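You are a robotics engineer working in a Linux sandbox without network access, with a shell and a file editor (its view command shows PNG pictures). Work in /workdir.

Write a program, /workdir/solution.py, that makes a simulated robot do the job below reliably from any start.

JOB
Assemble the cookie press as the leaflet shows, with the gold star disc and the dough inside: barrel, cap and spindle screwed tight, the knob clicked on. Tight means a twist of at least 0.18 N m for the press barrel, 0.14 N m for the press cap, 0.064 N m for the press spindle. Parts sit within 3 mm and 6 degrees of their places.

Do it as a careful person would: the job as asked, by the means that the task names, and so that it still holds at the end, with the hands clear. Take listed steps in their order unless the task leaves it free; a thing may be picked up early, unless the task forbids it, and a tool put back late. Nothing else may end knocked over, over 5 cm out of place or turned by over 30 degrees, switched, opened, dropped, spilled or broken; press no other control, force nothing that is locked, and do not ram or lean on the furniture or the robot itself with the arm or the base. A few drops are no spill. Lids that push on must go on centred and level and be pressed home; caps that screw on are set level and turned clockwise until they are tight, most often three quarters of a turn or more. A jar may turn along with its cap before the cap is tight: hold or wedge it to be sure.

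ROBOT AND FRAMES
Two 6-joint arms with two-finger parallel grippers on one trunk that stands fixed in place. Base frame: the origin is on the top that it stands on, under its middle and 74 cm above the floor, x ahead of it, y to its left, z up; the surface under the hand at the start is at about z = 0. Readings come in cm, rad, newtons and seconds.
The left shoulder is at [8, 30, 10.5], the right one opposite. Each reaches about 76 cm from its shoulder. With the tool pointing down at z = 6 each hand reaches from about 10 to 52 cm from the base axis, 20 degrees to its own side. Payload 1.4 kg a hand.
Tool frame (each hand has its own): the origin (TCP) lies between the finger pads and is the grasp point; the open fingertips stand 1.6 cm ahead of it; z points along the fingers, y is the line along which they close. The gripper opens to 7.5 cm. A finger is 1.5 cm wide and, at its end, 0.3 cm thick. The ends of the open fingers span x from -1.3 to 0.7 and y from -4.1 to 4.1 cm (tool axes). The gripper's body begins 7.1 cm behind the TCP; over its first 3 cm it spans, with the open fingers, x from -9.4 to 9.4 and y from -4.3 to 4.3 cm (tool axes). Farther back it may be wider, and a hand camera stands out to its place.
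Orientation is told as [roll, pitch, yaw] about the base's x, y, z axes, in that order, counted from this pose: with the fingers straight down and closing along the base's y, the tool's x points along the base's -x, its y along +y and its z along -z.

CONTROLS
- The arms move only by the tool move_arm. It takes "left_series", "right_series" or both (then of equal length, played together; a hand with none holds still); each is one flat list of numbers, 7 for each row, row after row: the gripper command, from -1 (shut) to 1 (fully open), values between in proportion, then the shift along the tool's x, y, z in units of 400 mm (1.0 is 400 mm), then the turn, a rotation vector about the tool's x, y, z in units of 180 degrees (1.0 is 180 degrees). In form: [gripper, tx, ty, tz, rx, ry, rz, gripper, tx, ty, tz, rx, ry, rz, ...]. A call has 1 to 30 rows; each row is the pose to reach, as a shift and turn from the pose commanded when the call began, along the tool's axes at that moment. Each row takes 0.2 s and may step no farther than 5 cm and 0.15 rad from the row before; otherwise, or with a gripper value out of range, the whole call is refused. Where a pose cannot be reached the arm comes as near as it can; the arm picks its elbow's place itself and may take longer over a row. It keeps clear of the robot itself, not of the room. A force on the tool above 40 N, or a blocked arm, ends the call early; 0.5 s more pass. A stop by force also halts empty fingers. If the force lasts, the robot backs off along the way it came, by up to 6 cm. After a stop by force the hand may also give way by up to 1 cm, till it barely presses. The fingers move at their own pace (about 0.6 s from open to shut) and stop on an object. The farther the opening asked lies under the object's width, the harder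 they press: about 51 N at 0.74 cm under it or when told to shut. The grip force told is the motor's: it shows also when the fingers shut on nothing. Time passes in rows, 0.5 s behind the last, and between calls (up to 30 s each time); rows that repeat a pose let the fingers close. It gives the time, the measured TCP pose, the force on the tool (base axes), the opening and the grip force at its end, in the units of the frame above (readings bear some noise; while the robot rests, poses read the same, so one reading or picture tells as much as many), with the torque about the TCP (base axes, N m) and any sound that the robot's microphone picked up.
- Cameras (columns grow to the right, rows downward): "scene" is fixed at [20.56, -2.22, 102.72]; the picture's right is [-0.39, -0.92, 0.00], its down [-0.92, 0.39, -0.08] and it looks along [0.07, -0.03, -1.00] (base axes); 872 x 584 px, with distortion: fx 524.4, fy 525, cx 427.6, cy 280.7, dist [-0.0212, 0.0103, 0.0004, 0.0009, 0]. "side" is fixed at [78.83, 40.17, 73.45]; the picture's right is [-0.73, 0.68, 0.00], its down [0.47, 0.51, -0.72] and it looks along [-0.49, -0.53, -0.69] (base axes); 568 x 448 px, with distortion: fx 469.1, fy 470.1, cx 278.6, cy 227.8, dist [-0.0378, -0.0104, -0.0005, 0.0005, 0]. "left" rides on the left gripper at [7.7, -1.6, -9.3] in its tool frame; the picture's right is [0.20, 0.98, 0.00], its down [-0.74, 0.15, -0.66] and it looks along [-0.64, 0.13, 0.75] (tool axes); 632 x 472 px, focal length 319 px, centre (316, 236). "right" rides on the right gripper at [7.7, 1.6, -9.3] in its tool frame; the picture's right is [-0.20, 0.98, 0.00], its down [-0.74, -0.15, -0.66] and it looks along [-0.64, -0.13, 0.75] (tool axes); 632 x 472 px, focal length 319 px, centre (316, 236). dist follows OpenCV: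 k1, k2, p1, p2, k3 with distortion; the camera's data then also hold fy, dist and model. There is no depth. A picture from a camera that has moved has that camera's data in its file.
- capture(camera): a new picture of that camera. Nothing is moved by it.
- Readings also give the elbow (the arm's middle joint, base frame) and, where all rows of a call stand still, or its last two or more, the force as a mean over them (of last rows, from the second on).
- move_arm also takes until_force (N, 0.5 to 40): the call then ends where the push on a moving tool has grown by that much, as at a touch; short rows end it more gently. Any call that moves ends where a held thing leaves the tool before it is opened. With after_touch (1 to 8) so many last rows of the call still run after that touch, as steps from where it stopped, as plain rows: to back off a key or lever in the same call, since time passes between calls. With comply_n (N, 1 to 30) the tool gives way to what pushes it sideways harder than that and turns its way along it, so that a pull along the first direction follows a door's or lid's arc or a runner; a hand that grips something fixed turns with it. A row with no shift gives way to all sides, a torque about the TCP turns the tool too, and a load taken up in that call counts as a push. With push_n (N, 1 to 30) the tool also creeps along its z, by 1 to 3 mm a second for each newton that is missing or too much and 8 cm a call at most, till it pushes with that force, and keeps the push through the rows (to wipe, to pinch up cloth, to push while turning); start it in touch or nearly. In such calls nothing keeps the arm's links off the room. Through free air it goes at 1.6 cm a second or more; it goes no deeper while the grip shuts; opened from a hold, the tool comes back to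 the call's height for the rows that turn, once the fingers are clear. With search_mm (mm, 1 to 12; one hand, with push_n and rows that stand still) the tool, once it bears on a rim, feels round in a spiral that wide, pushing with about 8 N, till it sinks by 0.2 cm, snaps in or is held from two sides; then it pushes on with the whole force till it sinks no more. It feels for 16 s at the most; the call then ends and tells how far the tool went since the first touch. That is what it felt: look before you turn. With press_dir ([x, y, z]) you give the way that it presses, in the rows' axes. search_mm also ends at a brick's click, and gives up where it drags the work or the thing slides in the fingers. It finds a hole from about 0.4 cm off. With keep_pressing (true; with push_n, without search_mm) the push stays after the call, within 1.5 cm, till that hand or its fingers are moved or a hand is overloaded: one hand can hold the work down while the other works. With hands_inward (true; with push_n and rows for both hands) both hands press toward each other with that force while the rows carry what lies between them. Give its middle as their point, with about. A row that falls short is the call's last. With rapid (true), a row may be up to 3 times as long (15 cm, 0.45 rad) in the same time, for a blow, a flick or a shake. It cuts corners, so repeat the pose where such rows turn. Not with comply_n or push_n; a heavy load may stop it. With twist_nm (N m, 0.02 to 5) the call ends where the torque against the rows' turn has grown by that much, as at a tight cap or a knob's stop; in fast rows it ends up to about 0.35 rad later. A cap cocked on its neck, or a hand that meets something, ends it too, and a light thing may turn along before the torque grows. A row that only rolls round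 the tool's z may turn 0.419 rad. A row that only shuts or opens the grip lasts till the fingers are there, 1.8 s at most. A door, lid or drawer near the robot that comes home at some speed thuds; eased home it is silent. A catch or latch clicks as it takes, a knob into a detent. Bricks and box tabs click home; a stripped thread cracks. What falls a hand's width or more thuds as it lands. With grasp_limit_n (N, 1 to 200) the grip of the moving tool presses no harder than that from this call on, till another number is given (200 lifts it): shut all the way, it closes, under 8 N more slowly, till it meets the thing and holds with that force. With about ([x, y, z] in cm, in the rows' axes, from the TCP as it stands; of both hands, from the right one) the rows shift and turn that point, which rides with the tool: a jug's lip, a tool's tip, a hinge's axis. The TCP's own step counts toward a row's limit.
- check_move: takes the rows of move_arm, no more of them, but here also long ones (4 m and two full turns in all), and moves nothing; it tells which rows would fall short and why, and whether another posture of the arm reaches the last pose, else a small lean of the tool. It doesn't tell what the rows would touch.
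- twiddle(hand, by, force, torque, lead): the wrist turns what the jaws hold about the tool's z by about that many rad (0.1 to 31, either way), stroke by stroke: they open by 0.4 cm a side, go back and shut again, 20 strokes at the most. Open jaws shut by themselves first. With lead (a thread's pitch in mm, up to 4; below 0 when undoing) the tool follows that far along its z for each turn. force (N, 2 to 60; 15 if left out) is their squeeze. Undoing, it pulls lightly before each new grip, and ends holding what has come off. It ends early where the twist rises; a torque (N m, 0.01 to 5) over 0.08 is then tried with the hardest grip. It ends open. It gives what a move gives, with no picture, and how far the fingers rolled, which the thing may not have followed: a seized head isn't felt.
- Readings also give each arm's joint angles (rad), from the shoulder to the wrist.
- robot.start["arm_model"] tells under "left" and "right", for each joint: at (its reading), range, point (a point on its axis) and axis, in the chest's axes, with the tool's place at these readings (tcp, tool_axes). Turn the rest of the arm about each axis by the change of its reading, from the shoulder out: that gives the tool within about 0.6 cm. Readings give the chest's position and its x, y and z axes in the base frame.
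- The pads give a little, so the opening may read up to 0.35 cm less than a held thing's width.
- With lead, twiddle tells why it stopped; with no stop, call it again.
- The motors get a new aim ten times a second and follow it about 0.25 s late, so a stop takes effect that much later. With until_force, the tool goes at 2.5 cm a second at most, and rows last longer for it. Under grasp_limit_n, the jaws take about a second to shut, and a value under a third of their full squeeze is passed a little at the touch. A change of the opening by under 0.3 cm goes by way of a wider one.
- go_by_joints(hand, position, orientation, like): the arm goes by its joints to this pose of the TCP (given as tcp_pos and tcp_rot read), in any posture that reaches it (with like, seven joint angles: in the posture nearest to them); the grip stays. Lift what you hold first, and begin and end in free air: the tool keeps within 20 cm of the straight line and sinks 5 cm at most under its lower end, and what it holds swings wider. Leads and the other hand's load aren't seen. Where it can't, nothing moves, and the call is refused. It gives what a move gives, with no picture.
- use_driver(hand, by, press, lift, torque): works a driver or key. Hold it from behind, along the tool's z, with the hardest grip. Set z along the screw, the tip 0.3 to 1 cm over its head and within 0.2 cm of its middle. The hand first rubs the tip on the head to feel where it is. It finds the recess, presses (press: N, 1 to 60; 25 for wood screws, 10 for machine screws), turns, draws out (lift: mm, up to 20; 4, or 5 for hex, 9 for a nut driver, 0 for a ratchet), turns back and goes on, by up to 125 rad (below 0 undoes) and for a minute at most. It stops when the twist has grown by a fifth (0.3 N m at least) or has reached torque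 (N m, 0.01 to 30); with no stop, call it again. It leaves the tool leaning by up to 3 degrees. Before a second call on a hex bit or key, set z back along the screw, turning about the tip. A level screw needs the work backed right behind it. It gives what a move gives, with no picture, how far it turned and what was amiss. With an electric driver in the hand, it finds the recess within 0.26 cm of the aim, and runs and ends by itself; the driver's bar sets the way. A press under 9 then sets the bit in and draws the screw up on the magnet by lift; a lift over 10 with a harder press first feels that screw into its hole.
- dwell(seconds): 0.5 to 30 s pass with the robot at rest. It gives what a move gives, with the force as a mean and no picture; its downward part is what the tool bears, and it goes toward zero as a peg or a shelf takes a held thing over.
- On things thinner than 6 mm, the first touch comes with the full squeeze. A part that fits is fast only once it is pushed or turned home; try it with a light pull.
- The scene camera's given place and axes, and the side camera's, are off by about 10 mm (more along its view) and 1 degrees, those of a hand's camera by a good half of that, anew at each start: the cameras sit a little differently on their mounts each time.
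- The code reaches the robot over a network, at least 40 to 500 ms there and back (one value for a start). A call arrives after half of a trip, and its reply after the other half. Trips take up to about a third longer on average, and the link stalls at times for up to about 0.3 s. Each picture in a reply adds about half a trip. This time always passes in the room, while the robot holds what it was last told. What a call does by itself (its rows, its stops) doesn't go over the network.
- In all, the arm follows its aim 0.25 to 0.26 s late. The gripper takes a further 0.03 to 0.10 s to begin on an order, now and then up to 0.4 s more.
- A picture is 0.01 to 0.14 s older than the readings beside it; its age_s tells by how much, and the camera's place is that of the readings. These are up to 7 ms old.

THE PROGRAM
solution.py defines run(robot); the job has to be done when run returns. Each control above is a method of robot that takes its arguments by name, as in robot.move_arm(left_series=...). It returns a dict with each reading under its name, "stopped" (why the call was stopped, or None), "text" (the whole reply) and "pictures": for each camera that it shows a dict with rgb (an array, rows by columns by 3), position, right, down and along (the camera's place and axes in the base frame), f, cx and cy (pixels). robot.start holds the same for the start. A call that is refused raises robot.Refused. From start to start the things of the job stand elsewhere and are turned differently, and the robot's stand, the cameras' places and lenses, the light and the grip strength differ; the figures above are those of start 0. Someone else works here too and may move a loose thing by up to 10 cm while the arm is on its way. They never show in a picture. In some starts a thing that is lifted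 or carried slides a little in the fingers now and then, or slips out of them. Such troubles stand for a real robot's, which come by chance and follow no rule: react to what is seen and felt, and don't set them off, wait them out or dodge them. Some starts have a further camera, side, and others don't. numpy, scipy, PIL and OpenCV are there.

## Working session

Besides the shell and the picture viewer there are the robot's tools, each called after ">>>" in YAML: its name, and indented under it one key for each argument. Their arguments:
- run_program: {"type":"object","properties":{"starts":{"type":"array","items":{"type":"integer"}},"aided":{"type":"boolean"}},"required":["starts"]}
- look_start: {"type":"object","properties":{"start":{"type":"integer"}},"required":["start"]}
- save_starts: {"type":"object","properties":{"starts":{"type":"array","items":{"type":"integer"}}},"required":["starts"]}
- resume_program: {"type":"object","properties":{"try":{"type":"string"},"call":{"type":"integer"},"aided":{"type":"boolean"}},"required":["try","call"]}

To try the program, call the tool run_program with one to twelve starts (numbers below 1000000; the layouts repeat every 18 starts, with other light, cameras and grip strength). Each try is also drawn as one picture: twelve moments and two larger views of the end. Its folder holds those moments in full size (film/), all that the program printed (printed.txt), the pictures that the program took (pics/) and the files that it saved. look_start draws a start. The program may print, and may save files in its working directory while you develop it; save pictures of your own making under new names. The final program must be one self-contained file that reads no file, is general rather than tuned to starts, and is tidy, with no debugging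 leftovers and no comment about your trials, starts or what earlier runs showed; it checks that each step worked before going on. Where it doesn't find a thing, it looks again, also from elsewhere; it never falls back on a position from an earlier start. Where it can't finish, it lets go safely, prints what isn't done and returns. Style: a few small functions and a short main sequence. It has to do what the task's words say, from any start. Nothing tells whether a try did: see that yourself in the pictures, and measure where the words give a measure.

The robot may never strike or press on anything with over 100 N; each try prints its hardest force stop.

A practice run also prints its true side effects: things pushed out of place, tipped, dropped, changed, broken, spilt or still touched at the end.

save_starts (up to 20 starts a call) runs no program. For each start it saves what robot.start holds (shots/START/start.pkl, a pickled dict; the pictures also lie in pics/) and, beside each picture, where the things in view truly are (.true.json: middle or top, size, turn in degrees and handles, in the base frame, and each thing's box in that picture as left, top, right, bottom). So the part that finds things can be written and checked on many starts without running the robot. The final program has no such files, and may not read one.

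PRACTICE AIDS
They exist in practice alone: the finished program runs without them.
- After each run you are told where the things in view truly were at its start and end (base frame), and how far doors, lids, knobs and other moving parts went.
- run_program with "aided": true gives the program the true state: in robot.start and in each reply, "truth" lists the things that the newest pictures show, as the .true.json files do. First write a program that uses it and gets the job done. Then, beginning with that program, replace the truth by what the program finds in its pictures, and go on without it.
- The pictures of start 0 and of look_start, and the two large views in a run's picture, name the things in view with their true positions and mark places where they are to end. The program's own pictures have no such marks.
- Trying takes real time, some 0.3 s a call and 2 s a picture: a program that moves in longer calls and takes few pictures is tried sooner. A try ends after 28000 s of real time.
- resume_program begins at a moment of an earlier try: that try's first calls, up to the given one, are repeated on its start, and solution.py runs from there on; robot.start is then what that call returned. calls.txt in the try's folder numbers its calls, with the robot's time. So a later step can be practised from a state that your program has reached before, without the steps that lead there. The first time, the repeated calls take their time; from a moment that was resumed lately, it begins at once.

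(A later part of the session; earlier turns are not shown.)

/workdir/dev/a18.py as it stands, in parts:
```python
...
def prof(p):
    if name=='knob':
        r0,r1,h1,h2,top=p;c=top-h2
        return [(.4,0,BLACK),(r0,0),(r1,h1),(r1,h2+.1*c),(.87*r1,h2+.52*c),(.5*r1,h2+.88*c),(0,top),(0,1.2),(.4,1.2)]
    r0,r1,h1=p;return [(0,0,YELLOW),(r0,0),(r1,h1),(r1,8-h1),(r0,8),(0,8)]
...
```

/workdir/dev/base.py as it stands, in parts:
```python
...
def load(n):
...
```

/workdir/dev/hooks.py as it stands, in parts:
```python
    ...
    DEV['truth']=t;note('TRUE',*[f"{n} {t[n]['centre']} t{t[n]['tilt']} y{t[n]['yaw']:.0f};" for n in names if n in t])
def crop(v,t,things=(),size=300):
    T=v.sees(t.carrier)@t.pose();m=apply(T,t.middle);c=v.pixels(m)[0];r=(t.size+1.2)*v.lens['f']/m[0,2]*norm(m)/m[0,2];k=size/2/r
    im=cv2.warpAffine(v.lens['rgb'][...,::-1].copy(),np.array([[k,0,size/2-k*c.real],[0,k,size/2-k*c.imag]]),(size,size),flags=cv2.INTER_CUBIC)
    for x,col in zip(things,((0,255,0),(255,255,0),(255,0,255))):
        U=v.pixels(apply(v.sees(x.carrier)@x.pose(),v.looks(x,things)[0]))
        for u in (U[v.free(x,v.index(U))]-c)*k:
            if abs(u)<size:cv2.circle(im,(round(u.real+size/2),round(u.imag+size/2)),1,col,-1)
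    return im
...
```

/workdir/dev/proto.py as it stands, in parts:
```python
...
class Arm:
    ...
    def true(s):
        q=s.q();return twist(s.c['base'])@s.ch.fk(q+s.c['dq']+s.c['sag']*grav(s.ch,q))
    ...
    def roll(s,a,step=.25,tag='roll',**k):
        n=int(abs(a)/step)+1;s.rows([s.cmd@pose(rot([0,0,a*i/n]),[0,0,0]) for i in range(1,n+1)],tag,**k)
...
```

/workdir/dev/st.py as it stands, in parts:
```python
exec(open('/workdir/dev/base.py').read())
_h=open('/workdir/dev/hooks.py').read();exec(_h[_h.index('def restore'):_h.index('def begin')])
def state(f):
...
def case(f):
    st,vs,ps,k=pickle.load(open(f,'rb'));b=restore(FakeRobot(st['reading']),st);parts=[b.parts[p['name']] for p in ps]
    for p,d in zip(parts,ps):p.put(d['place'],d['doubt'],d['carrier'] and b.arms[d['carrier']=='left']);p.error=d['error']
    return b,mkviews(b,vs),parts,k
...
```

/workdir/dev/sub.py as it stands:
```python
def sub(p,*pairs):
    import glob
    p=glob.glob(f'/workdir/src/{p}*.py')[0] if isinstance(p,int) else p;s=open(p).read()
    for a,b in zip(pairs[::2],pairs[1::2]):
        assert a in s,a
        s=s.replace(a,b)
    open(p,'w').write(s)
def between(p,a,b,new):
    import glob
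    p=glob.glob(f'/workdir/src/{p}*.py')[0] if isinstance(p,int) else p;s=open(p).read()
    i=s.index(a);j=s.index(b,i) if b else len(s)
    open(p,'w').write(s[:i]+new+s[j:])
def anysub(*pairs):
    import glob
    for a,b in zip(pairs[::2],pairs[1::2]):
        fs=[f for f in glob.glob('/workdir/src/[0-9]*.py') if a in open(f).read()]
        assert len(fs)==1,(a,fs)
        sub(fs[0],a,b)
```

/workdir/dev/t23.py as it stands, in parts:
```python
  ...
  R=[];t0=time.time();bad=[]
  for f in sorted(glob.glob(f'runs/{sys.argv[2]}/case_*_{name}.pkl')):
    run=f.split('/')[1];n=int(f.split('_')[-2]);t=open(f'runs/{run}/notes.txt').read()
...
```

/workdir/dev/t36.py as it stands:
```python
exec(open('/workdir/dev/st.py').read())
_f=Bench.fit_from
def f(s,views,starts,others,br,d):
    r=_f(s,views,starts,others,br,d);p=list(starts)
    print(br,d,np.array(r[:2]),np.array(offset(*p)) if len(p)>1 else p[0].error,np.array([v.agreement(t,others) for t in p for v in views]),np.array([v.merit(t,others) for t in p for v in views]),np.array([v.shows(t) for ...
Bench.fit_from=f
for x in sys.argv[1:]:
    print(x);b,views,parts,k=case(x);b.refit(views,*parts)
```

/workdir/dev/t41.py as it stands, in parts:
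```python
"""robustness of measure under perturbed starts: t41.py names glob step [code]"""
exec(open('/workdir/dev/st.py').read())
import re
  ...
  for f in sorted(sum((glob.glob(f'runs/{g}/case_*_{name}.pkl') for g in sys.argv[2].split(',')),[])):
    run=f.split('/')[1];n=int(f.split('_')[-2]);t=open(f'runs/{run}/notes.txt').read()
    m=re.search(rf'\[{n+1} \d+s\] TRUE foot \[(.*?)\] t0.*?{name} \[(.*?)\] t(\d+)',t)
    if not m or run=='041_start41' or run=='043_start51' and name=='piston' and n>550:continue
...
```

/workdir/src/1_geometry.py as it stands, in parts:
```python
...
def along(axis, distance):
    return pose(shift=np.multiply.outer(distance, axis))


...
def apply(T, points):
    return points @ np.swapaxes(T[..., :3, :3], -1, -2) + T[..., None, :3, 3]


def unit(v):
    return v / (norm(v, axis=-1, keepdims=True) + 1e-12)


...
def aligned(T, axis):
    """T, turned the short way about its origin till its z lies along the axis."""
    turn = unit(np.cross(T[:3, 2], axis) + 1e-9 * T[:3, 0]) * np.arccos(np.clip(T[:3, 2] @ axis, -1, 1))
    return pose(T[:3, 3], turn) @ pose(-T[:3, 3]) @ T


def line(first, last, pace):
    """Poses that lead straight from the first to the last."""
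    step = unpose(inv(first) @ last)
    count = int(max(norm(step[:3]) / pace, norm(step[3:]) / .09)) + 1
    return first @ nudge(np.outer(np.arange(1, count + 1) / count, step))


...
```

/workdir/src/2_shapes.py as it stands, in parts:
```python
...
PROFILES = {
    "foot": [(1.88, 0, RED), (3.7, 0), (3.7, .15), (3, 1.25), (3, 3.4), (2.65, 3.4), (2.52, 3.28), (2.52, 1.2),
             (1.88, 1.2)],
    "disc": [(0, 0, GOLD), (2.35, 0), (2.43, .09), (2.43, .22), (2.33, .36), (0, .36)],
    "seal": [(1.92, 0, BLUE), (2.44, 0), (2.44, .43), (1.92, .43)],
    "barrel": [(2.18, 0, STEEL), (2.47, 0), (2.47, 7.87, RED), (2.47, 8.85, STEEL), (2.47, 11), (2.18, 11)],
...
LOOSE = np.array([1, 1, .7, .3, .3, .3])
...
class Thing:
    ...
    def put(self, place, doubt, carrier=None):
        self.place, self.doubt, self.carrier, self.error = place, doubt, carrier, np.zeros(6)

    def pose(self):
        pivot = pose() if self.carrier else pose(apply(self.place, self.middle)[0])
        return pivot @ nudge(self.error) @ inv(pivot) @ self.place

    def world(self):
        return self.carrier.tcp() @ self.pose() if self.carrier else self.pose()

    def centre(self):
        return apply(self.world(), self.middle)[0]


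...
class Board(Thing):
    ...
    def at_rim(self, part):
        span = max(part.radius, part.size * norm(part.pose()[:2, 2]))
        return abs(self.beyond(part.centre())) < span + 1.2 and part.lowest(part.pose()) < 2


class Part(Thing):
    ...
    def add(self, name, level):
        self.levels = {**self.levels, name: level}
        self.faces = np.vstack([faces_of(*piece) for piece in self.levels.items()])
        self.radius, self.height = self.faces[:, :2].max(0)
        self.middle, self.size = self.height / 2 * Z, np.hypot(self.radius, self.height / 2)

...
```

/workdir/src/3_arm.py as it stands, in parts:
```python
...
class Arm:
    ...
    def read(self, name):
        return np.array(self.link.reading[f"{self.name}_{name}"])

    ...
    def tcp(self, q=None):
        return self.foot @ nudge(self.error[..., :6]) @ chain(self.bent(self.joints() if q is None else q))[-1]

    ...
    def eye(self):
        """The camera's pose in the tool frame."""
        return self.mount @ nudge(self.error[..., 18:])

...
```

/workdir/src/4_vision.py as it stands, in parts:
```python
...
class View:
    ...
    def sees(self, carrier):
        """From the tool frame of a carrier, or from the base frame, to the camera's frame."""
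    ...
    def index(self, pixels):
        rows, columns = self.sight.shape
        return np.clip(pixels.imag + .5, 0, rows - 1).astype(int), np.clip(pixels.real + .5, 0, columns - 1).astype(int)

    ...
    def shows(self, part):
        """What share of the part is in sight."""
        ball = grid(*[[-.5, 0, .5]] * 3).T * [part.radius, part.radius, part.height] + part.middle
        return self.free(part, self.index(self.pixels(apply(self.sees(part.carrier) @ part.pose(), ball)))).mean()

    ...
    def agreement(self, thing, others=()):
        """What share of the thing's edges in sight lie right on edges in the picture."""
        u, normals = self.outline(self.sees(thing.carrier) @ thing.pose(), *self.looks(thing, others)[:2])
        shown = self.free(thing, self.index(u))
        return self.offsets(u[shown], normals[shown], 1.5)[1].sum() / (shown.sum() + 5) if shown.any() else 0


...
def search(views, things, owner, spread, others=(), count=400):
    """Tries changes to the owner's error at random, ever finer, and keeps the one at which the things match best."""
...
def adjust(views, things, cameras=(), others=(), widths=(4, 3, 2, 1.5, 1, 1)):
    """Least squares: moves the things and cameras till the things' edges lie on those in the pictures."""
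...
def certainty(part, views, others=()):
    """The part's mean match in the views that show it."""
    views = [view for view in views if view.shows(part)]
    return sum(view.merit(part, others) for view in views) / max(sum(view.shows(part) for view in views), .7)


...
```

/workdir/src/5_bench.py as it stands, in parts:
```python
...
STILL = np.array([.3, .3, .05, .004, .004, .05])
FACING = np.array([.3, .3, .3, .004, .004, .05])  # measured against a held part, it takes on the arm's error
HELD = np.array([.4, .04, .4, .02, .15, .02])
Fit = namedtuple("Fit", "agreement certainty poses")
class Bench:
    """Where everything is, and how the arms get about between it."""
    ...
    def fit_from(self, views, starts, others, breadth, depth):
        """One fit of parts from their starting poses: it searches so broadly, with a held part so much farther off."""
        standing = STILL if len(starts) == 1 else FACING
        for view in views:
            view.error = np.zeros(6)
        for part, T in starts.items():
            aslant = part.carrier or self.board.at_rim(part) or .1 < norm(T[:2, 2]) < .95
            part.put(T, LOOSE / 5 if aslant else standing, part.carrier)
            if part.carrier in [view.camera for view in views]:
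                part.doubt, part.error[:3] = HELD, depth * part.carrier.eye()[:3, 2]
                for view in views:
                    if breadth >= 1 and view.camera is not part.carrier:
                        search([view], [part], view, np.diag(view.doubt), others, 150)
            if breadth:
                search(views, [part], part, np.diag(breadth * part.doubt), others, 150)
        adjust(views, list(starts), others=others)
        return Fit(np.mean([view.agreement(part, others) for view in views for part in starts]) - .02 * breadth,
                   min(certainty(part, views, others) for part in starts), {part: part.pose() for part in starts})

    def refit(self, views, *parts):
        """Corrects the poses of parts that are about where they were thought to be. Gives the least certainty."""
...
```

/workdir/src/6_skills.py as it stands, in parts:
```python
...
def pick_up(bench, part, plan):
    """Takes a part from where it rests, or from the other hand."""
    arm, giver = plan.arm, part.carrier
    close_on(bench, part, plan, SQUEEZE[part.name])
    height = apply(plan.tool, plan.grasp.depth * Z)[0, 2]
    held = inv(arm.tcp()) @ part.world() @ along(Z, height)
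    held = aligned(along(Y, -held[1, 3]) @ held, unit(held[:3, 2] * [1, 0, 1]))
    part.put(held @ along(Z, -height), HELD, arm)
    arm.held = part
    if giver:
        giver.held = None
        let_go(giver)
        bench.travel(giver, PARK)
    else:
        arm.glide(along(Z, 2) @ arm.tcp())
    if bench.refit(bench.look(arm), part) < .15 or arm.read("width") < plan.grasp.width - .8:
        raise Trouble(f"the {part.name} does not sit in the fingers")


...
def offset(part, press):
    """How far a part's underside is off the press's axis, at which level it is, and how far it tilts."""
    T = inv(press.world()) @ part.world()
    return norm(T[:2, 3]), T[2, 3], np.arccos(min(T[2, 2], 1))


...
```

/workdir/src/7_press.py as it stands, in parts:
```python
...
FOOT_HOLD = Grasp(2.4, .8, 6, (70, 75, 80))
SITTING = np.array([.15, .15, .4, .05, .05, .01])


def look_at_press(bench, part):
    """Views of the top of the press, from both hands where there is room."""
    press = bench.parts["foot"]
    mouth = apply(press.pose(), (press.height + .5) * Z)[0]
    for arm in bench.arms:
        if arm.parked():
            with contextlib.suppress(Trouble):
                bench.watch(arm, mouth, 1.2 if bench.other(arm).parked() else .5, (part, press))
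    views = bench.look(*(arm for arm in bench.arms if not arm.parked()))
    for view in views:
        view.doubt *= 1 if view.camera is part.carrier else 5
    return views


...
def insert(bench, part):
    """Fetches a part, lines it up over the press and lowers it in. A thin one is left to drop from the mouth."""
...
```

```bash
cd /workdir; cat > /tmp/e.py <<'E'
import sys;sys.path.insert(0,'/workdir/dev')
from sub import *
anysub('''                part.doubt, part.error[:3] = HELD, depth * part.carrier.eye()[:3, 2]
''','''                part.put(centred(T), HELD, part.carrier)
                part.error[:3] = depth * part.carrier.eye()[:3, 2]
''',
'''    height = apply(plan.tool, plan.grasp.depth * Z)[0, 2]
    held = inv(arm.tcp()) @ part.world() @ along(Z, height)
    held = aligned(along(Y, -held[1, 3]) @ held, unit(held[:3, 2] * [1, 0, 1]))
    part.put(held @ along(Z, -height), HELD, arm)
''','''    part.put(centred(inv(arm.tcp()) @ part.world()), HELD, arm)
''',
'''def line(first, last, pace):''','''def centred(T):
    """A part's pose in the tool frame, once the fingers have brought its axis midway between them."""
    return aligned(along(Y, -T[1, 3]) @ T, unit(T[:3, 2] * [1, 0, 1]))


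def line(first, last, pace):''',
'''        view.doubt *= 1 if view.camera is part.carrier else 5
''','''        if view.camera is not part.carrier:
            view.doubt = WATCHING
''',
'''SITTING = np.array([.15, .15, .4, .05, .05, .01])
''','''SITTING = np.array([.15, .15, .4, .05, .05, .01])
WATCHING = np.repeat([.35, .0075], 3)  # how far the two arms may disagree
''')
E
python3 /tmp/e.py
export OMP_NUM_THREADS=1 OPENBLAS_NUM_THREADS=1; P=disc,seal,barrel,dough,piston,cap,spindle,knob; (python3 dev/t41.py $P '04[2-3]*' 3 "WD=[.35,.0075]" > /tmp/a.txt &  python3 dev/t41.py piston '043_start51' 1 "WD=[.35,.0075];SH=SA=0" > /tmp/b.txt; python3 dev/t40.py disc,spindle,knob '04[2-3]*' 'WD=[.35,.0075]' >> /tmp/b.txt;  wait); cat /tmp/a.txt /tmp/b.txt
```

```text
disc 15 bad 1 xy [0.05 0.14 0.31] mean [0.081, -0.079, 0.393, 0.56] t 17
seal 14 bad 1 xy [0.06 0.11 0.13] mean [0.068, -0.025, -0.042, 0.705] t 18
barrel 15 bad 1 xy [0.13 0.17 0.22] mean [0.121, -0.077, -0.381, 0.836] t 27
dough 19 bad 2 xy [0.08 0.12 0.17] mean [0.086, 0.015, 0.16, 0.899] t 34
piston 19 bad 1 xy [0.08 0.13 0.3 ] mean [0.104, 0.072, 0.041, 0.588] t 30
cap 16 bad 0 xy [0.06 0.1  0.12] mean [0.063, 0.082, 0.079, 0.815] t 26
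spindle 15 bad 2 xy [0.12 0.23 0.3 ] mean [0.137, 0.084, -0.007, 0.821] t 27
knob 18 bad 1 xy [0.11 0.17 0.23] mean [0.111, -0.03, -1.065, 0.7] t 34
ALL 131 bad 9 [0.083, 0.153, 0.247]
piston 9 bad 6 xy [0.33 0.51 0.51] mean [0.289, -0.068, 0.184, 0.375] t 16
ALL 9 bad 6 [0.326, 0.511, 0.513]
disc 47 xy [0.06 0.1  0.12] mean [0.06, 0.007, 0.162, 0.581, 0.637, 0.535] sd [0.03 0.04 0.42 0.1  0.11 0.12] t 69
  042_start40 695 [ 0.24  0.11 -0.35  0.82  0.66  0.33]
  042_start55 756 [0.3  0.12 0.38 0.8  0.63 0.51]
  043_start50 750 [0.23 0.04 0.61 0.94 0.49 0.54]
  043_start62 720 [ 0.12  0.43 -2.47  0.77  0.51  0.6 ]
spindle 47 xy [0.08 0.19 0.23] mean [0.095, 0.048, 0.228, 0.837, 0.554, 0.545] sd [0.06 0.08 0.83 0.1  0.08 0.15] t 95
  042_start38 1030 [ 0.17  0.   -3.94  0.9   0.41  0.56]
  042_start40 1022 [ 0.07 -0.1   3.99  0.66  0.43  0.67]
  042_start40 1030 [ 0.03 -0.11  7.03  0.67  0.53  0.69]
  042_start42 973 [ 0.02 -0.06  4.68  0.59  0.43  0.69]
  042_start42 979 [ 0.03  0.01 -5.44  0.6   0.46  0.69]
  042_start42 985 [ 0.05 -0.03 -5.35  0.54  0.45  0.69]
  042_start45 1079 [ 0.07  0.01 -4.47  1.05  0.46  0.6 ]
  042_start45 1084 [ 0.05 -0.05 -4.47  1.12  0.46  0.61]
  042_start45 1099 [ 0.04 -0.03 -4.21  1.03  0.46  0.61]
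  042_start45 1104 [ 0.07 -0.07 -4.06  1.09  0.48  0.62]
  042_start45 1110 [ 0.07 -0.03 -4.4   1.05  0.48  0.62]
  042_start45 1118 [ 0.06 -0.04 -4.51  1.06  0.51  0.62]
  042_start45 1124 [ 0.05 -0.03 -4.82  1.08  0.48  0.61]
  042_start46 1045 [ 0.03 -0.07  4.    0.65  0.46  0.64]
  042_start55 1044 [ 0.04  0.07 -4.1   0.65  0.48  0.58]
  042_start59 1052 [ 0.06  0.   -3.75  0.38  0.51  0.61]
  043_start48 1024 [ 0.18 -0.01 -3.54  0.88  0.46  0.65]
  043_start50 1023 [ 0.08 -0.02 -5.92  0.72  0.46  0.57]
  043_start50 1044 [ 0.07 -0.02  3.94  0.73  0.5   0.66]
  043_start52 937 [ 0.17 -0.03 -5.6   0.78  0.37  0.64]
  043_start52 945 [ 0.19 -0.03 -3.74  0.79  0.48  0.66]
  043_start57 1115 [ 0.28 -0.02 -4.88  0.3   0.46  0.58]
  043_start62 1023 [ 0.12 -0.03 -3.95  0.74  0.49  0.69]
  043_start62 1029 [ 0.11 -0.02 -5.19  0.7   0.48  0.72]
  043_start62 1034 [ 0.1  -0.01 -5.45  0.72  0.5   0.71]
  043_start62 1040 [ 0.05  0.02 -3.94  0.58  0.48  0.69]
  043_start65 1148 [ 0.05 -0.07 -4.89  0.59  0.46  0.74]
knob 55 xy [0.08 0.15 0.18] mean [0.09, -0.023, -1.845, 0.74, 0.462, 0.642] sd [0.05 0.04 3.02 0.19 0.03 0.05] t 112
```

```bash
cd /workdir; cat > /tmp/v3.py <<'E'
WD=[.35,.0075]
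def fit_from(self, views, starts, others, breadth, depth):
        standing = STILL if len(starts) == 1 else FACING
        for view in views:
            view.error = np.zeros(6)
        for part, T in starts.items():
            aslant = part.carrier or self.board.at_rim(part) or .1 < norm(T[:2, 2]) < .95
            part.put(T, LOOSE / 5 if aslant else standing, part.carrier)
            own = [view for view in views if view.camera is part.carrier]
            if own:
                part.put(centred(T), HELD, part.carrier)
                part.error[:3] = depth * part.carrier.eye()[:3, 2]
            if own and breadth >= 1:
                search(own, [part], part, np.diag(breadth * part.doubt), others, 150)
                adjust(own, [part], others=others, widths=(3,2,1))
                for view in views:
                    if view not in own:
                        search([view], [part], view, np.diag(view.doubt), others, 150)
            elif breadth:
                search(views, [part], part, np.diag(breadth * part.doubt), others, 150)
        adjust(views, list(starts), others=others)
        return Fit(np.mean([view.agreement(part, others) for view in views for part in starts]) - .02 * breadth,
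                   min(certainty(part, views, others) for part in starts), {part: part.pose() for part in starts})
Bench.fit_from=fit_from
E
sed -i 's/b,views,parts,k=case(x);b.refit/b,views,parts,k=case(x)\n    for v in views:\n        if v.camera is not parts[0].carrier:v.doubt=WATCHING\n    b.refit/' dev/t36.py
export OMP_NUM_THREADS=1 OPENBLAS_NUM_THREADS=1; P=disc,seal,barrel,dough,piston,cap,spindle,knob; (python3 dev/t41.py $P '04[2-3]*' 3 "$(cat /tmp/v3.py)" > /tmp/a.txt &  python3 dev/t41.py piston '043_start51' 1 "$(cat /tmp/v3.py);SH=SA=0" > /tmp/b.txt; python3 dev/t36.py runs/043_start51/case_0{500,510,518,533}_piston.pkl >> /tmp/b.txt;  wait); cat /tmp/a.txt /tmp/b.txt
```

```text
disc 15 bad 2 xy [0.06 0.25 0.39] mean [0.102, -0.17, 0.417, 0.562] t 25
seal 14 bad 1 xy [0.06 0.13 0.13] mean [0.069, -0.019, -0.055, 0.706] t 17
barrel 15 bad 0 xy [0.08 0.15 0.17] mean [0.096, -0.023, -0.414, 0.845] t 20
dough 19 bad 2 xy [0.08 0.17 0.19] mean [0.094, 0.011, 0.158, 0.906] t 27
piston 19 bad 2 xy [0.07 0.18 0.49] mean [0.117, 0.058, -0.008, 0.594] t 27
cap 16 bad 0 xy [0.06 0.1  0.12] mean [0.065, 0.08, 0.08, 0.814] t 26
spindle 15 bad 1 xy [0.11 0.23 0.35] mean [0.131, 0.057, 0.237, 0.836] t 25
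knob 18 bad 0 xy [0.11 0.15 0.18] mean [0.1, -0.031, 0.66, 0.7] t 39
ALL 131 bad 8 [0.078, 0.159, 0.317]
piston 9 bad 2 xy [0.07 0.31 0.38] mean [0.123, 0.07, 0.826, 0.452] t 13
ALL 9 bad 2 [0.074, 0.313, 0.382]
runs/043_start51/case_0500_piston.pkl
0 -0.45 [0.57 0.35] [ 0.15 13.39  0.04] [0.3  0.56 0.66 0.76] [0.03 0.36 0.8  1.44] [0.67 0.44 0.89 1.  ]
0 0.45 [0.57 0.28] [ 0.38 13.07  0.02] [0.52 0.31 0.66 0.77] [0.28 0.05 0.78 1.44] [0.67 0.56 0.89 1.  ]
0 0 [0.58 0.36] [ 0.19 13.43  0.03] [0.46 0.44 0.66 0.77] [0.17 0.22 0.78 1.44] [0.67 0.44 0.89 1.  ]
0.5 0 [0.54 0.28] [ 0.28 13.21  0.01] [0.24 0.52 0.69 0.76] [0.   0.33 0.82 1.44] [0.74 0.48 0.89 1.  ]
1 0 [0.57 0.33] [ 0.15 13.44  0.01] [0.4  0.53 0.66 0.76] [0.11 0.26 0.79 1.45] [0.67 0.48 0.89 1.  ]
runs/043_start51/case_0510_piston.pkl
0 -0.45 [0.49 0.15] [ 0.57 13.59  0.08] [0.37 0.17 0.68 0.74] [0.07 0.12 0.75 1.42] [0.81 0.44 0.89 1.  ]
0 0.45 [0.5  0.14] [ 0.35 13.2   0.03] [0.25 0.34 0.66 0.75] [0.01 0.17 0.72 1.45] [0.81 0.56 0.89 1.  ]
0 0 [0.52 0.18] [ 0.07 13.52  0.02] [0.2  0.48 0.66 0.75] [-0.12  0.34  0.74  1.45] [0.74 0.52 0.89 1.  ]
0.5 0 [0.56 0.44] [ 0.28 13.71  0.02] [0.33 0.55 0.65 0.74] [0.08 0.41 0.71 1.43] [0.67 0.44 0.89 1.  ]
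1 0 [0.55 0.36] [ 0.2  13.41  0.01] [0.34 0.56 0.66 0.74] [0.06 0.38 0.76 1.43] [0.74 0.48 0.89 1.  ]
runs/043_start51/case_0518_piston.pkl
0 -0.45 [0.45 0.  ] [ 0.47 13.66  0.04] [0.2  0.15 0.68 0.75] [-0.06  0.06  0.68  1.42] [0.81 0.48 0.85 1.  ]
0 0.45 [0.52 0.17] [ 0.69 13.27  0.15] [0.32 0.33 0.67 0.77] [0.08 0.15 0.66 1.46] [0.81 0.56 0.85 1.  ]
0 0 [0.53 0.22] [ 0.3  13.56  0.02] [0.18 0.53 0.67 0.75] [-0.07  0.34  0.66  1.43] [0.7  0.52 0.85 1.  ]
0.5 0 [0.53 0.24] [ 0.33 13.59  0.02] [0.18 0.55 0.66 0.75] [-0.08  0.38  0.65  1.45] [0.74 0.52 0.85 1.  ]
1 0 [0.44 0.29] [ 0.2  13.28  0.02] [0.26 0.58 0.25 0.76] [-0.05  0.43  0.3   1.42] [0.85 0.48 0.89 1.  ]
runs/043_start51/case_0533_piston.pkl
0 -0.45 [ 0.45 -0.07] [ 0.45 13.56  0.06] [0.22 0.16 0.68 0.74] [-0.14  0.05  0.69  1.38] [0.81 0.48 0.89 1.  ]
0 0.45 [0.52 0.12] [ 0.74 13.22  0.14] [0.33 0.33 0.65 0.78] [0.09 0.09 0.64 1.43] [0.81 0.59 0.89 1.  ]
0 0 [0.5  0.13] [ 0.32 13.53  0.04] [0.22 0.38 0.66 0.75] [-0.05  0.22  0.65  1.4 ] [0.78 0.52 0.89 1.  ]
0.5 0 [0.56 0.41] [ 0.66 13.79  0.02] [0.32 0.59 0.63 0.75] [0.08 0.37 0.63 1.44] [0.67 0.44 0.89 1.  ]
1 0 [0.45 0.2 ] [ 0.1  13.35  0.  ] [0.2  0.57 0.37 0.75] [-0.14  0.41  0.44  1.44] [0.81 0.48 0.89 1.  ]
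```

```bash
cd /workdir; export OMP_NUM_THREADS=1 OPENBLAS_NUM_THREADS=1; cat > /tmp/t.py <<'E'
exec(open('/workdir/dev/st.py').read())
_h=open('/workdir/dev/hooks.py').read();exec(_h[_h.index('def crop'):_h.index('_refit=')])
b,views,parts,k=case('runs/043_start51/case_0500_piston.pkl');p,press=parts
print(press.levels,[ (v.lens['f'],v.lens['cx']) for v in views],press.pose()[:3,3])
T0=[x.pose() for x in parts];ims=[]
for v in views:
    for x,T in zip(parts,T0):x.put(T,LOOSE/2 if x is p else np.array([.5,.5,.5,.03,.03,.01]),x.carrier)
    for x in parts:search([v],[x],x,np.diag(x.doubt*.4),parts,300)
    adjust([v],parts,others=parts);adjust([v],parts,others=parts)
    print(v.camera.name,p.centre(),p.world()[:3,2],'mouth',apply(press.pose(),13*Z),press.pose()[:3,2].round(3).tolist(),[v.agreement(x,parts) for x in parts],'eye',inv(v.sees(None))[:3,3])
    ims+=[crop(v,p,parts,600),crop(v,press,parts,600)]
cv2.imwrite('v/m.png',np.vstack([np.hstack(ims[:2]),np.hstack(ims[2:])]))
E
python3 /tmp/t.py
```

```text
{'foot': 0, 'disc': 1.2, 'seal': 1.57, 'barrel': 2, 'dough': 1.58} [(319.1, 316.0), (319.1, 316.0)] [17.46  1.85  0.  ]
right [17.55  2.06 14.7 ] [ 0.01 -0.02  1.  ] mouth [[17.47  1.73 13.08]] [-0.0, -0.007, 1.0] [np.float64(0.5460535652695818), np.float64(0.6648631123923595)] eye [12.65 -6.91 24.44]
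left [17.29  1.56 14.85] [-0.    0.05  1.  ] mouth [[17.3   1.9  13.11]] [-0.006, 0.009, 1.0] [np.float64(0.5989280990332664), np.float64(0.765720432823962)] eye [14.18 17.14 23.65]
```

View /workdir/v/m.png

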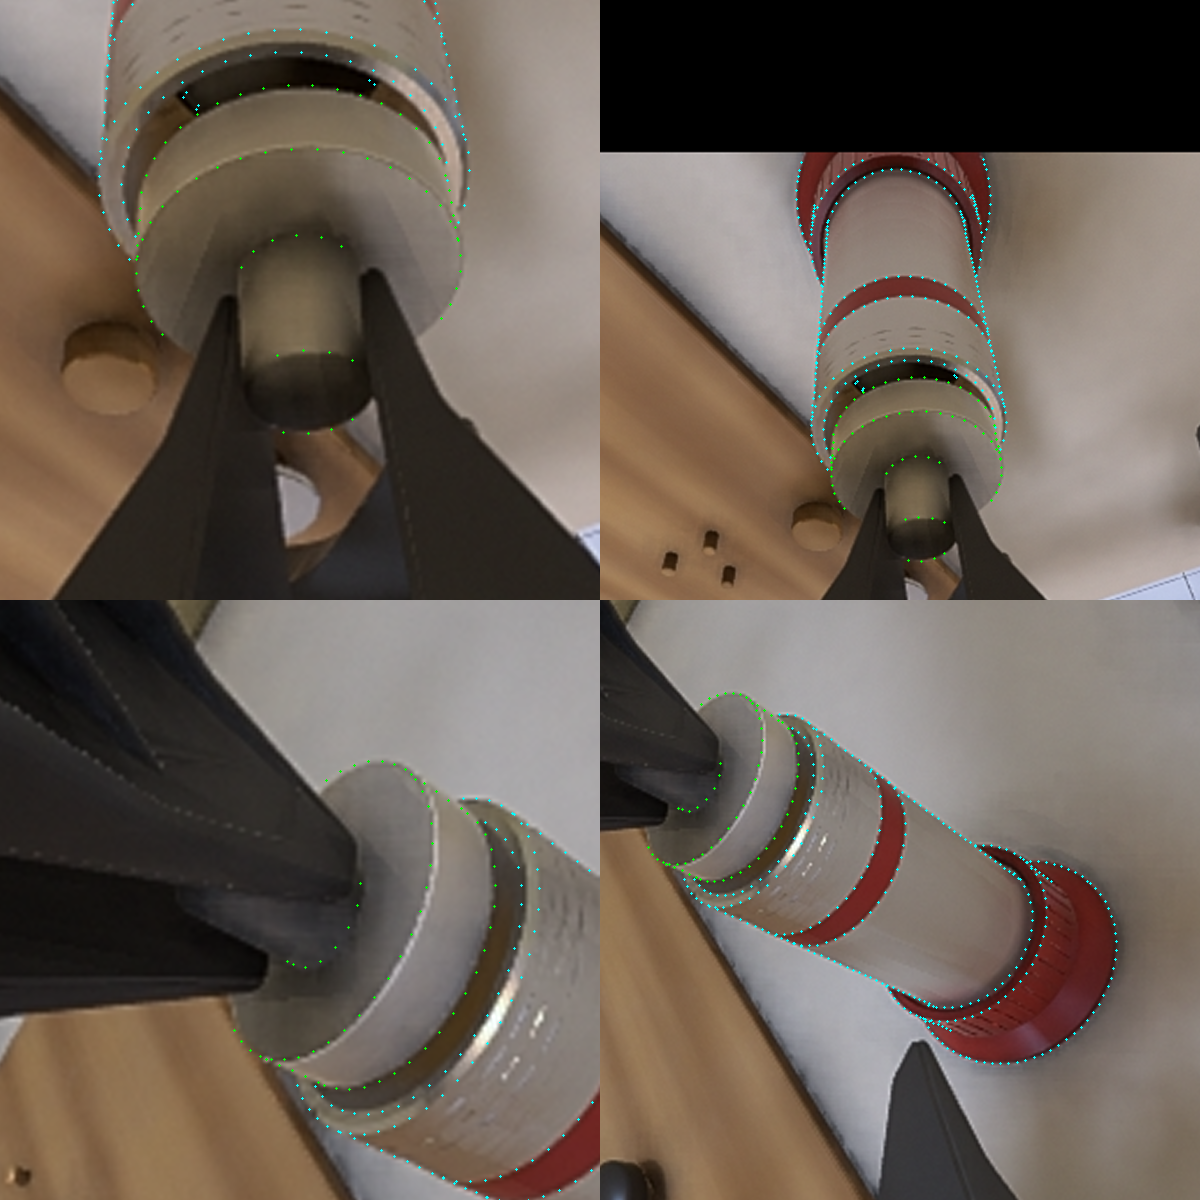

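```bash
cd /workdir; export OMP_NUM_THREADS=1 OPENBLAS_NUM_THREADS=1; cat > dev/t42.py <<'E'
"""single-view depth bias of held parts: t42.py names glob [code]"""
exec(open('/workdir/dev/st.py').read())
import re
if len(sys.argv)>3:exec(sys.argv[3])
for name in sys.argv[1].split(','):
  R=[];seen=set()
  for f in sorted(glob.glob(f'runs/{sys.argv[2]}/case_*_{name}.pkl')):
    run=f.split('/')[1];n=int(f.split('_')[-2]);t=open(f'runs/{run}/notes.txt').read()
    m=re.search(rf'\[{n+1} \d+s\] TRUE foot \[(.*?)\] t0.*?{name} \[(.*?)\] t(\d+)',t)
    if not m or run in seen:continue
    b,views,parts,k=case(f)
    if len(parts)<2 or len(views)<2:continue
    seen.add(run);p,press=parts
    views.sort(key=lambda v:v.camera is not p.carrier);views[1].doubt=WATCHING
    b.refit(views,*parts);T0=[x.pose() for x in parts];r=[]
    for v in views:
        v.error=np.zeros(6)
        for x,T in zip(parts,T0):x.put(T,np.array([.6,.6,.6,.05,.05,.05]) if x is p else np.array([.5,.5,.5,.02,.02,.01]),x.carrier)
        adjust([v],parts,others=parts);adjust([v],parts,others=parts,widths=(2,1.5,1,1))
        e=p.centre()-apply(press.pose(),np.subtract(eval(m[2]),eval(m[1]))*Z+[0,0,1.7])[0]-np.subtract(eval(m[2]),eval(m[1]))*[1,1,0]
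        d=p.centre()-inv(v.sees(None))[:3,3];r+=[100*e@d/(d@d),v.agreement(p,parts)]
    R.append(r)
  R=np.array(R);print(name,len(R),'depth bias % / agreement (own, watcher): median',np.median(R,0),'iqr',np.subtract(*np.percentile(R,[75,25],0)),flush=True)
E
(python3 dev/t42.py disc,seal,barrel,dough '04[1-3]*' > /tmp/a.txt & python3 dev/t42.py piston,cap,spindle,knob '04[1-3]*' > /tmp/b.txt; wait); cat /tmp/a.txt /tmp/b.txt; python3 - <<'E'
import json,glob
f=sorted(glob.glob('/workdir/shots/*/pics/*scene.true.json'))[0]
d=json.load(open(f));d=d if isinstance(d,list) else d.get('things',d)
for t in d:print(t['name'],t.get('size'))
E
```

```text
disc 23 depth bias % / agreement (own, watcher): median [-0.13  0.75 -0.54  0.69] iqr [0.62 0.12 0.6  0.1 ]
seal 22 depth bias % / agreement (own, watcher): median [-0.07  0.56  0.79  0.64] iqr [0.66 0.05 1.12 0.06]
barrel 22 depth bias % / agreement (own, watcher): median [-0.09  0.69  0.12  0.74] iqr [0.59 0.08 0.69 0.07]
dough 22 depth bias % / agreement (own, watcher): median [0.39 0.74 1.08 0.74] iqr [1.22 0.1  0.45 0.06]
piston 21 depth bias % / agreement (own, watcher): median [2.6  0.53 2.69 0.63] iqr [0.61 0.05 0.63 0.07]
cap 20 depth bias % / agreement (own, watcher): median [0.44 0.67 0.67 0.65] iqr [1.23 0.12 0.47 0.09]
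spindle 20 depth bias % / agreement (own, watcher): median [ 0.52  0.62 -0.55  0.65] iqr [1.1  0.06 0.87 0.08]
knob 19 depth bias % / agreement (own, watcher): median [-4.01  0.55  0.02  0.51] iqr [1.08 0.04 1.73 0.05]
press foot ring [7.4, 7.4, 3.4]
star disc [4.9, 4.9, 0.4]
sealing ring [4.9, 4.9, 0.4]
dough roll [3.7, 3.7, 8.0]
press piston [4.2, 4.2, 3.1]
press barrel [5.0, 5.0, 11.0]
press cap [5.9, 5.9, 3.0]
press spindle [2.3, 2.3, 8.5]
press knob [3.8, 3.8, 2.8]
slit disc [4.9, 4.9, 0.4]
cookie press board [72.0, 32.0, 4.2]
leaflet [42.0, 19.3, 26.5]
```

```bash
cd /workdir; export OMP_NUM_THREADS=1 OPENBLAS_NUM_THREADS=1; (python3 dev/t42.py piston '04[2-3]*' 'PROFILES["piston"]=[(0, 0, WHITE), (2.05, 0), (2.05, 1.2), (.79, 1.2), (.79, 3.1), (0, 3.1)]' > /tmp/a.txt; python3 dev/t42.py piston '04[2-3]*' 'PROFILES["piston"]=[(0, 0, WHITE), (2.0, 0),(2.08,.1),(2.08,1.1), (2.02, 1.2), (.78, 1.2), (.78, 3.1), (0, 3.1)]' >> /tmp/a.txt ) & python3 dev/t22.py runs/043_start62/case_1029_knob.pkl runs/042_start42/case_0979_knob.pkl runs/042_start45/case_1084_knob.pkl; wait; cat /tmp/a.txt; python3 -c "
import cv2,numpy as np
im=cv2.imread('v/m.png');cv2.imwrite('v/m.png',(255*(im/255)**.5).astype('u1'))"
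```

```text
fits [0.59 0.7  0.6  0.71 0.6  0.71 0.58 0.71 0.58 0.71]
[array([ 0.18,  0.22, -0.16, -0.06, -0.18,  0.04]), array([-0.31,  0.48, -0.87, -0.2 , -0.19, -0.07])] [[-0.65  0.   -0.76]
 [ 0.95 -0.01  1.93]]
fits [0.57 0.56 0.59 0.59 0.58 0.56 0.57 0.56 0.56 0.57]
[array([ 0.1 , -0.07, -0.12, -0.05, -0.05,  0.03]), array([-0.16,  0.54, -0.29, -0.55,  0.22, -0.31])] [[-0.46 -0.   -0.89]
 [ 0.75  0.03  2.33]]
fits [0.53 1.1  0.43 0.88 0.53 1.1  0.53 1.06 0.51 1.08]
[array([ 0.35, -0.01, -0.04, -0.17, -0.02,  0.14]), array([-1.07, -0.06, -1.37,  0.44, -0.24, -0.73])] [[-0.64 -0.01 -0.77]
 [ 1.2   0.02  2.03]]
piston 14 depth bias % / agreement (own, watcher): median [0.43 0.48 1.31 0.61] iqr [0.61 0.05 0.81 0.06]
piston 14 depth bias % / agreement (own, watcher): median [-0.07  0.54  0.83  0.62] iqr [0.51 0.05 0.52 0.07]
```

View /workdir/v/m.png

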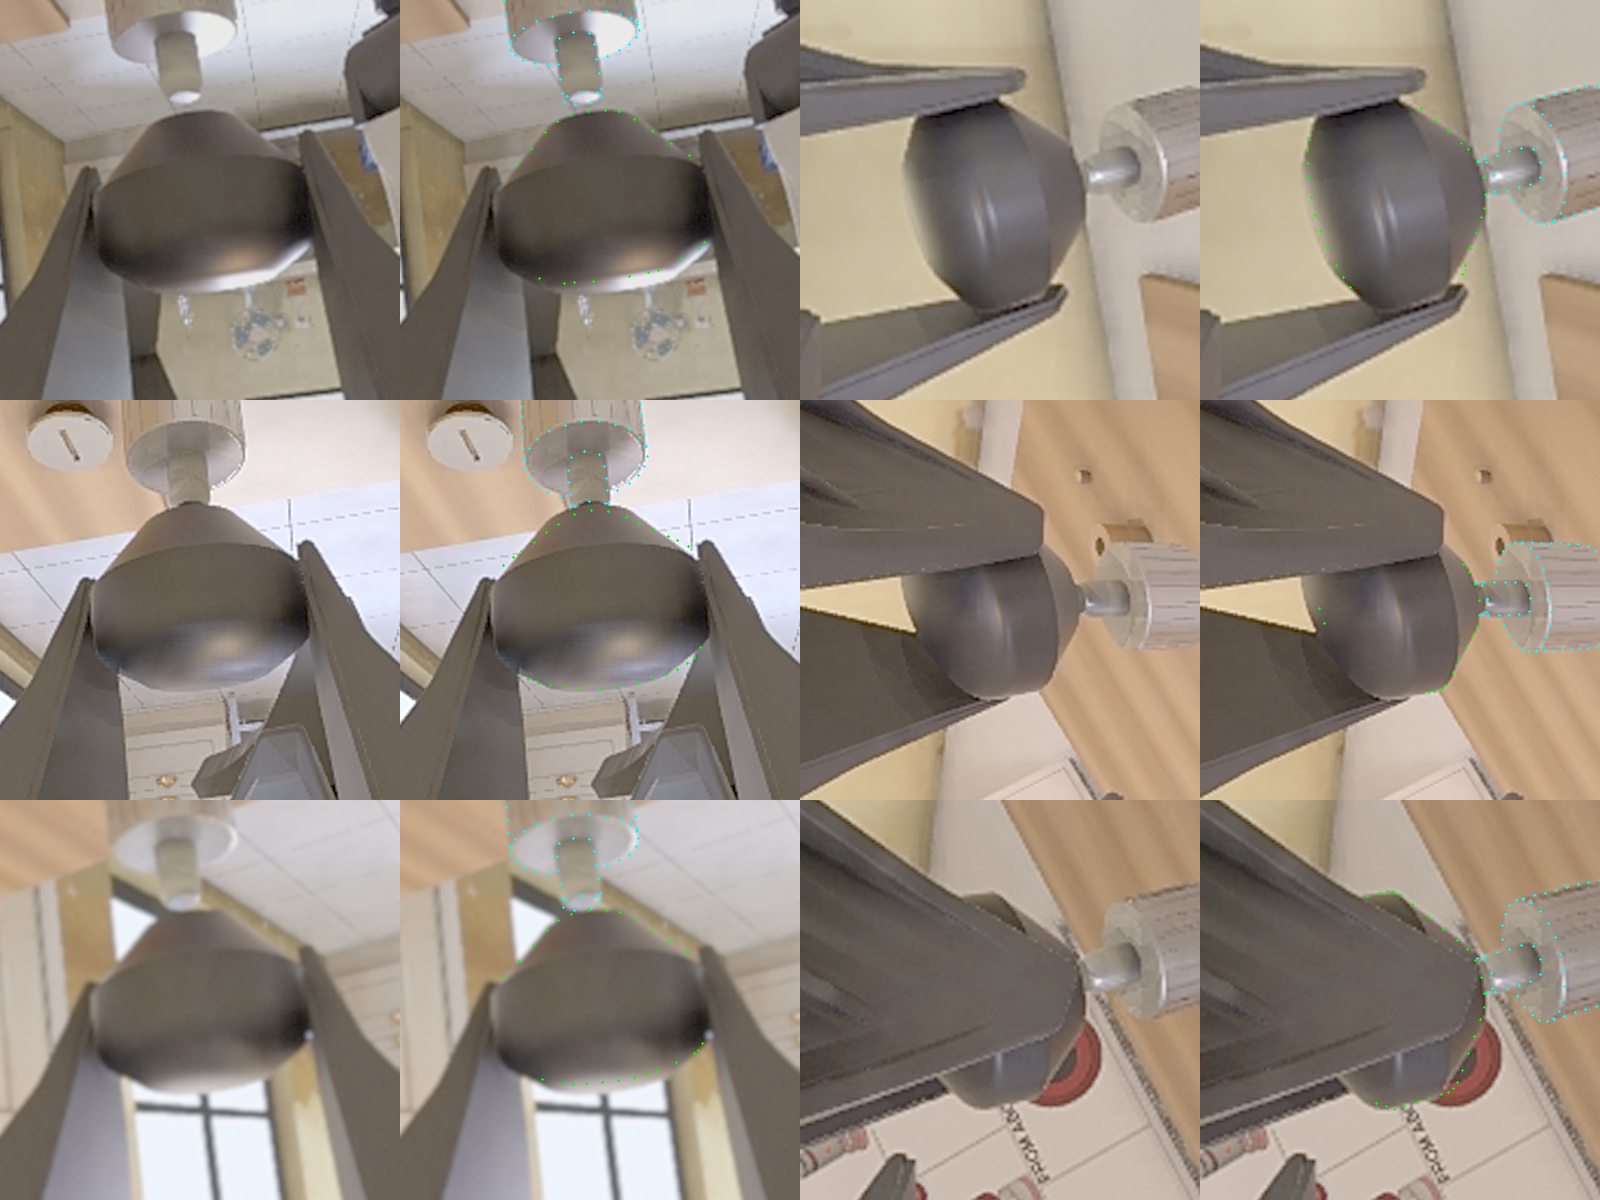

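```bash
cd /workdir; cat > /tmp/e.py <<'E'
import sys;sys.path.insert(0,'/workdir/dev')
from sub import *
anysub('''the run of the face before, and both their colours."""''','''the run of the face before, its colour, and if a line shows."""''',
'colours, np.roll(colours, 1)]','colours, [len(c) > 2 for c in PROFILES[name]]]',
'colour, last_colour in self.faces','_, marked in self.faces',
'crease = colour != last_colour or','crease = marked or',
'corners (radius, height), and the colour where it changes.','corners (radius, height), with the next colour where a line shows.')
E
python3 /tmp/e.py; cat > dev/t43.py <<'E'
"""optimise a profile: t43.py name 'lambda a: profile' 'start values'"""
exec(open('/workdir/dev/st.py').read())
import re
name=sys.argv[1];prof=eval(sys.argv[2]);a=np.array(eval(sys.argv[3]),float);C=[];seen=set();PROFILES[name]=prof(a)
for f in sorted(glob.glob(f'runs/04[0-3]*/case_*_{name}.pkl')):
    run=f.split('/')[1];n=int(f.split('_')[-2]);t=open(f'runs/{run}/notes.txt').read()
    m=re.search(rf'\[{n+1} \d+s\] TRUE foot \[(.*?)\] t0.*?{name} \[(.*?)\] t(\d+)',t)
    if not m or run in seen:continue
    b,views,parts,k=case(f)
    if len(parts)<2 or len(views)<2:continue
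    seen.add(run);p,press=parts
    views.sort(key=lambda v:v.camera is not p.carrier);views[1].doubt=WATCHING
    b.refit(views,*parts);adjust(views,parts,others=parts,widths=(2,1.5,1));C.append((views,parts,np.subtract(eval(m[2]),eval(m[1]))+[0,0,1.7],int(m[3])))
def score(a,keep=False):
    PROFILES[name]=prof(a);R=[]
    for views,parts,true,tilt in C:
        p,press=parts;p.add(name,0);E=[o.error for o in views+parts]
        adjust(views,parts,others=parts,widths=(2,1.2,1))
        e=p.centre()-press.pose()[:3,3]-true
        R.append([*[v.agreement(p,parts) for v in views],norm(e[:2]),abs(e[2]),abs(offset(p,press)[2]*57.3-tilt)])
        if not keep:
            for o,x in zip(views+parts,E):o.error=x
    R=np.mean(R,0);return R@[.5,.5,-.4,-.2,-.01],R
t0=time.time()
for step in .05,.04,.025,.025,.015:
    score(a,True);s,R=score(a);print(step,a.round(3).tolist(),round(s,3),R.round(3).tolist(),flush=True)
    for i in range(len(a)):
        for d in step,-step:
            ok=False
            while time.time()-t0<430 and (n:=score(a+d*np.eye(len(a))[i])[0])>s+.0005:a=a+d*np.eye(len(a))[i];s=n;ok=True
            if ok:break
print(a.round(3).tolist(),score(a))
E
export OMP_NUM_THREADS=1 OPENBLAS_NUM_THREADS=1; python3 dev/t43.py piston 'lambda a:[(0,0,WHITE),(a[0],0,WHITE),(a[1],a[2]),(a[1],a[3]),(a[4],a[5],WHITE),(a[6],a[5]),(a[6],a[7]),(0,a[7])]' '[2,2.08,.1,1.1,2.02,1.2,.78,3.1]' > /tmp/a.txt & python3 dev/t43.py knob 'lambda a:[(.4,0,BLACK),(a[0],0),(a[1],a[2],BLACK),(a[3],a[4]),(a[5],a[6]),(.93,a[7]),(0,2.82),(0,1.2),(.4,1.2)]' '[.65,1.87,1.12,1.87,2.17,1.62,2.5,2.76]' > /tmp/b.txt; wait; cat /tmp/a.txt /tmp/b.txt
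```

```text
Traceback (most recent call last):
  File "/workdir/dev/t43.py", line 13, in <module>
    b.refit(views,*parts);adjust(views,parts,others=parts,widths=(2,1.5,1));C.append((views,parts,np.subtract(eval(m[2]),eval(m[1]))+[0,0,1.7],int(m[3])))
    ~~~~~~~^^^^^^^^^^^^^^
  File "/workdir/src/5_bench.py", line 142, in refit
    fits.append(self.fit_from(views, starts, others, breadth, depth))
                ~~~~~~~~~~~~~^^^^^^^^^^^^^^^^^^^^^^^^^^^^^^^^^^^^^^^
  File "/workdir/src/5_bench.py", line 132, in fit_from
    adjust(views, list(starts), others=others)
    ~~~~~~^^^^^^^^^^^^^^^^^^^^^^^^^^^^^^^^^^^^
  File "/workdir/src/4_vision.py", line 187, in adjust
    looks[view, thing] = view.looks(thing, [*things, *others])[:2]
                         ~~~~~~~~~~^^^^^^^^^^^^^^^^^^^^^^^^^^^
  File "/workdir/src/4_vision.py", line 75, in looks
    points, tangents, face, colours = thing.looks(inv(T)[:3, 3])
                                      ~~~~~~~~~~~^^^^^^^^^^^^^^^
  File "/workdir/src/2_shapes.py", line 204, in looks
    edges += [(r, z, a, 0, 0, 1) for a in angles[crease | (facing.prod(0) < 0)]]
                                                 ~~~~~~~^~~~~~~~~~~~~~~~~~~~~~
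TypeError: ufunc 'bitwise_or' not supported for the input types, and the inputs could not be safely coerced to any supported types according to the casting rule ''safe''
Traceback (most recent call last):
  File "/workdir/dev/t43.py", line 13, in <module>
    b.refit(views,*parts);adjust(views,parts,others=parts,widths=(2,1.5,1));C.append((views,parts,np.subtract(eval(m[2]),eval(m[1]))+[0,0,1.7],int(m[3])))
    ~~~~~~~^^^^^^^^^^^^^^
  File "/workdir/src/5_bench.py", line 142, in refit
    fits.append(self.fit_from(views, starts, others, breadth, depth))
                ~~~~~~~~~~~~~^^^^^^^^^^^^^^^^^^^^^^^^^^^^^^^^^^^^^^^
  File "/workdir/src/5_bench.py", line 132, in fit_from
    adjust(views, list(starts), others=others)
    ~~~~~~^^^^^^^^^^^^^^^^^^^^^^^^^^^^^^^^^^^^
  File "/workdir/src/4_vision.py", line 187, in adjust
    looks[view, thing] = view.looks(thing, [*things, *others])[:2]
                         ~~~~~~~~~~^^^^^^^^^^^^^^^^^^^^^^^^^^^
  File "/workdir/src/4_vision.py", line 75, in looks
    points, tangents, face, colours = thing.looks(inv(T)[:3, 3])
                                      ~~~~~~~~~~~^^^^^^^^^^^^^^^
  File "/workdir/src/2_shapes.py", line 204, in looks
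    edges += [(r, z, a, 0, 0, 1) for a in angles[crease | (facing.prod(0) < 0)]]
                                                 ~~~~~~~^~~~~~~~~~~~~~~~~~~~~~
TypeError: ufunc 'bitwise_or' not supported for the input types, and the inputs could not be safely coerced to any supported types according to the casting rule ''safe''
```

```bash
cd /workdir; sed -i 's/crease = marked or/crease = marked > 0 or/' src/2_shapes.py
export OMP_NUM_THREADS=1 OPENBLAS_NUM_THREADS=1; python3 dev/t43.py piston 'lambda a:[(0,0,WHITE),(a[0],0,WHITE),(a[1],a[2]),(a[1],a[3]),(a[4],a[5],WHITE),(a[6],a[5]),(a[6],a[7]),(0,a[7])]' '[2,2.08,.1,1.1,2.02,1.2,.78,3.1]' > /tmp/a.txt & python3 dev/t43.py knob 'lambda a:[(.4,0,BLACK),(a[0],0),(a[1],a[2],BLACK),(a[3],a[4]),(a[5],a[6]),(.93,a[7]),(0,2.82),(0,1.2),(.4,1.2)]' '[.65,1.87,1.12,1.87,2.17,1.62,2.5,2.76]' > /tmp/b.txt; wait; cat /tmp/a.txt /tmp/b.txt
```

```text
0.05 [2.0, 2.08, 0.1, 1.1, 2.02, 1.2, 0.78, 3.1] 0.477 [0.504, 0.583, 0.106, 0.092, 0.582]
0.04 [1.95, 2.03, 0.15, 1.1, 2.07, 1.2, 0.78, 3.05] 0.572 [0.615, 0.644, 0.099, 0.059, 0.573]
0.025 [1.91, 2.07, 0.19, 1.1, 2.07, 1.2, 0.78, 3.05] 0.621 [0.679, 0.669, 0.096, 0.051, 0.524]
0.025 [1.935, 2.07, 0.19, 1.1, 2.07, 1.2, 0.78, 3.05] 0.624 [0.682, 0.674, 0.095, 0.056, 0.475]
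0.015 [1.935, 2.07, 0.19, 1.1, 2.07, 1.2, 0.78, 3.05] 0.624 [0.682, 0.674, 0.095, 0.056, 0.474]
[1.935, 2.085, 0.19, 1.1, 2.07, 1.2, 0.78, 3.05] (np.float64(0.6281006559867377), array([0.68, 0.68, 0.09, 0.06, 0.44]))
0.05 [0.65, 1.87, 1.12, 1.87, 2.17, 1.62, 2.5, 2.76] 0.288 [0.422, 0.381, 0.164, 0.05, 3.789]
0.04 [0.85, 1.82, 1.17, 1.87, 2.17, 1.67, 2.5, 2.71] 0.505 [0.555, 0.55, 0.084, 0.046, 0.447]
0.025 [0.85, 1.86, 1.21, 1.87, 2.17, 1.67, 2.5, 2.71] 0.531 [0.564, 0.589, 0.082, 0.044, 0.389]
0.025 [0.85, 1.885, 1.21, 1.87, 2.17, 1.645, 2.5, 2.71] 0.537 [0.574, 0.594, 0.084, 0.051, 0.313]
0.015 [0.85, 1.885, 1.21, 1.87, 2.17, 1.62, 2.5, 2.71] 0.537 [0.578, 0.59, 0.084, 0.051, 0.335]
[0.865, 1.885, 1.21, 1.87, 2.185, 1.62, 2.5, 2.71] (np.float64(0.5413922565421001), array([0.59, 0.59, 0.08, 0.06, 0.39]))
```

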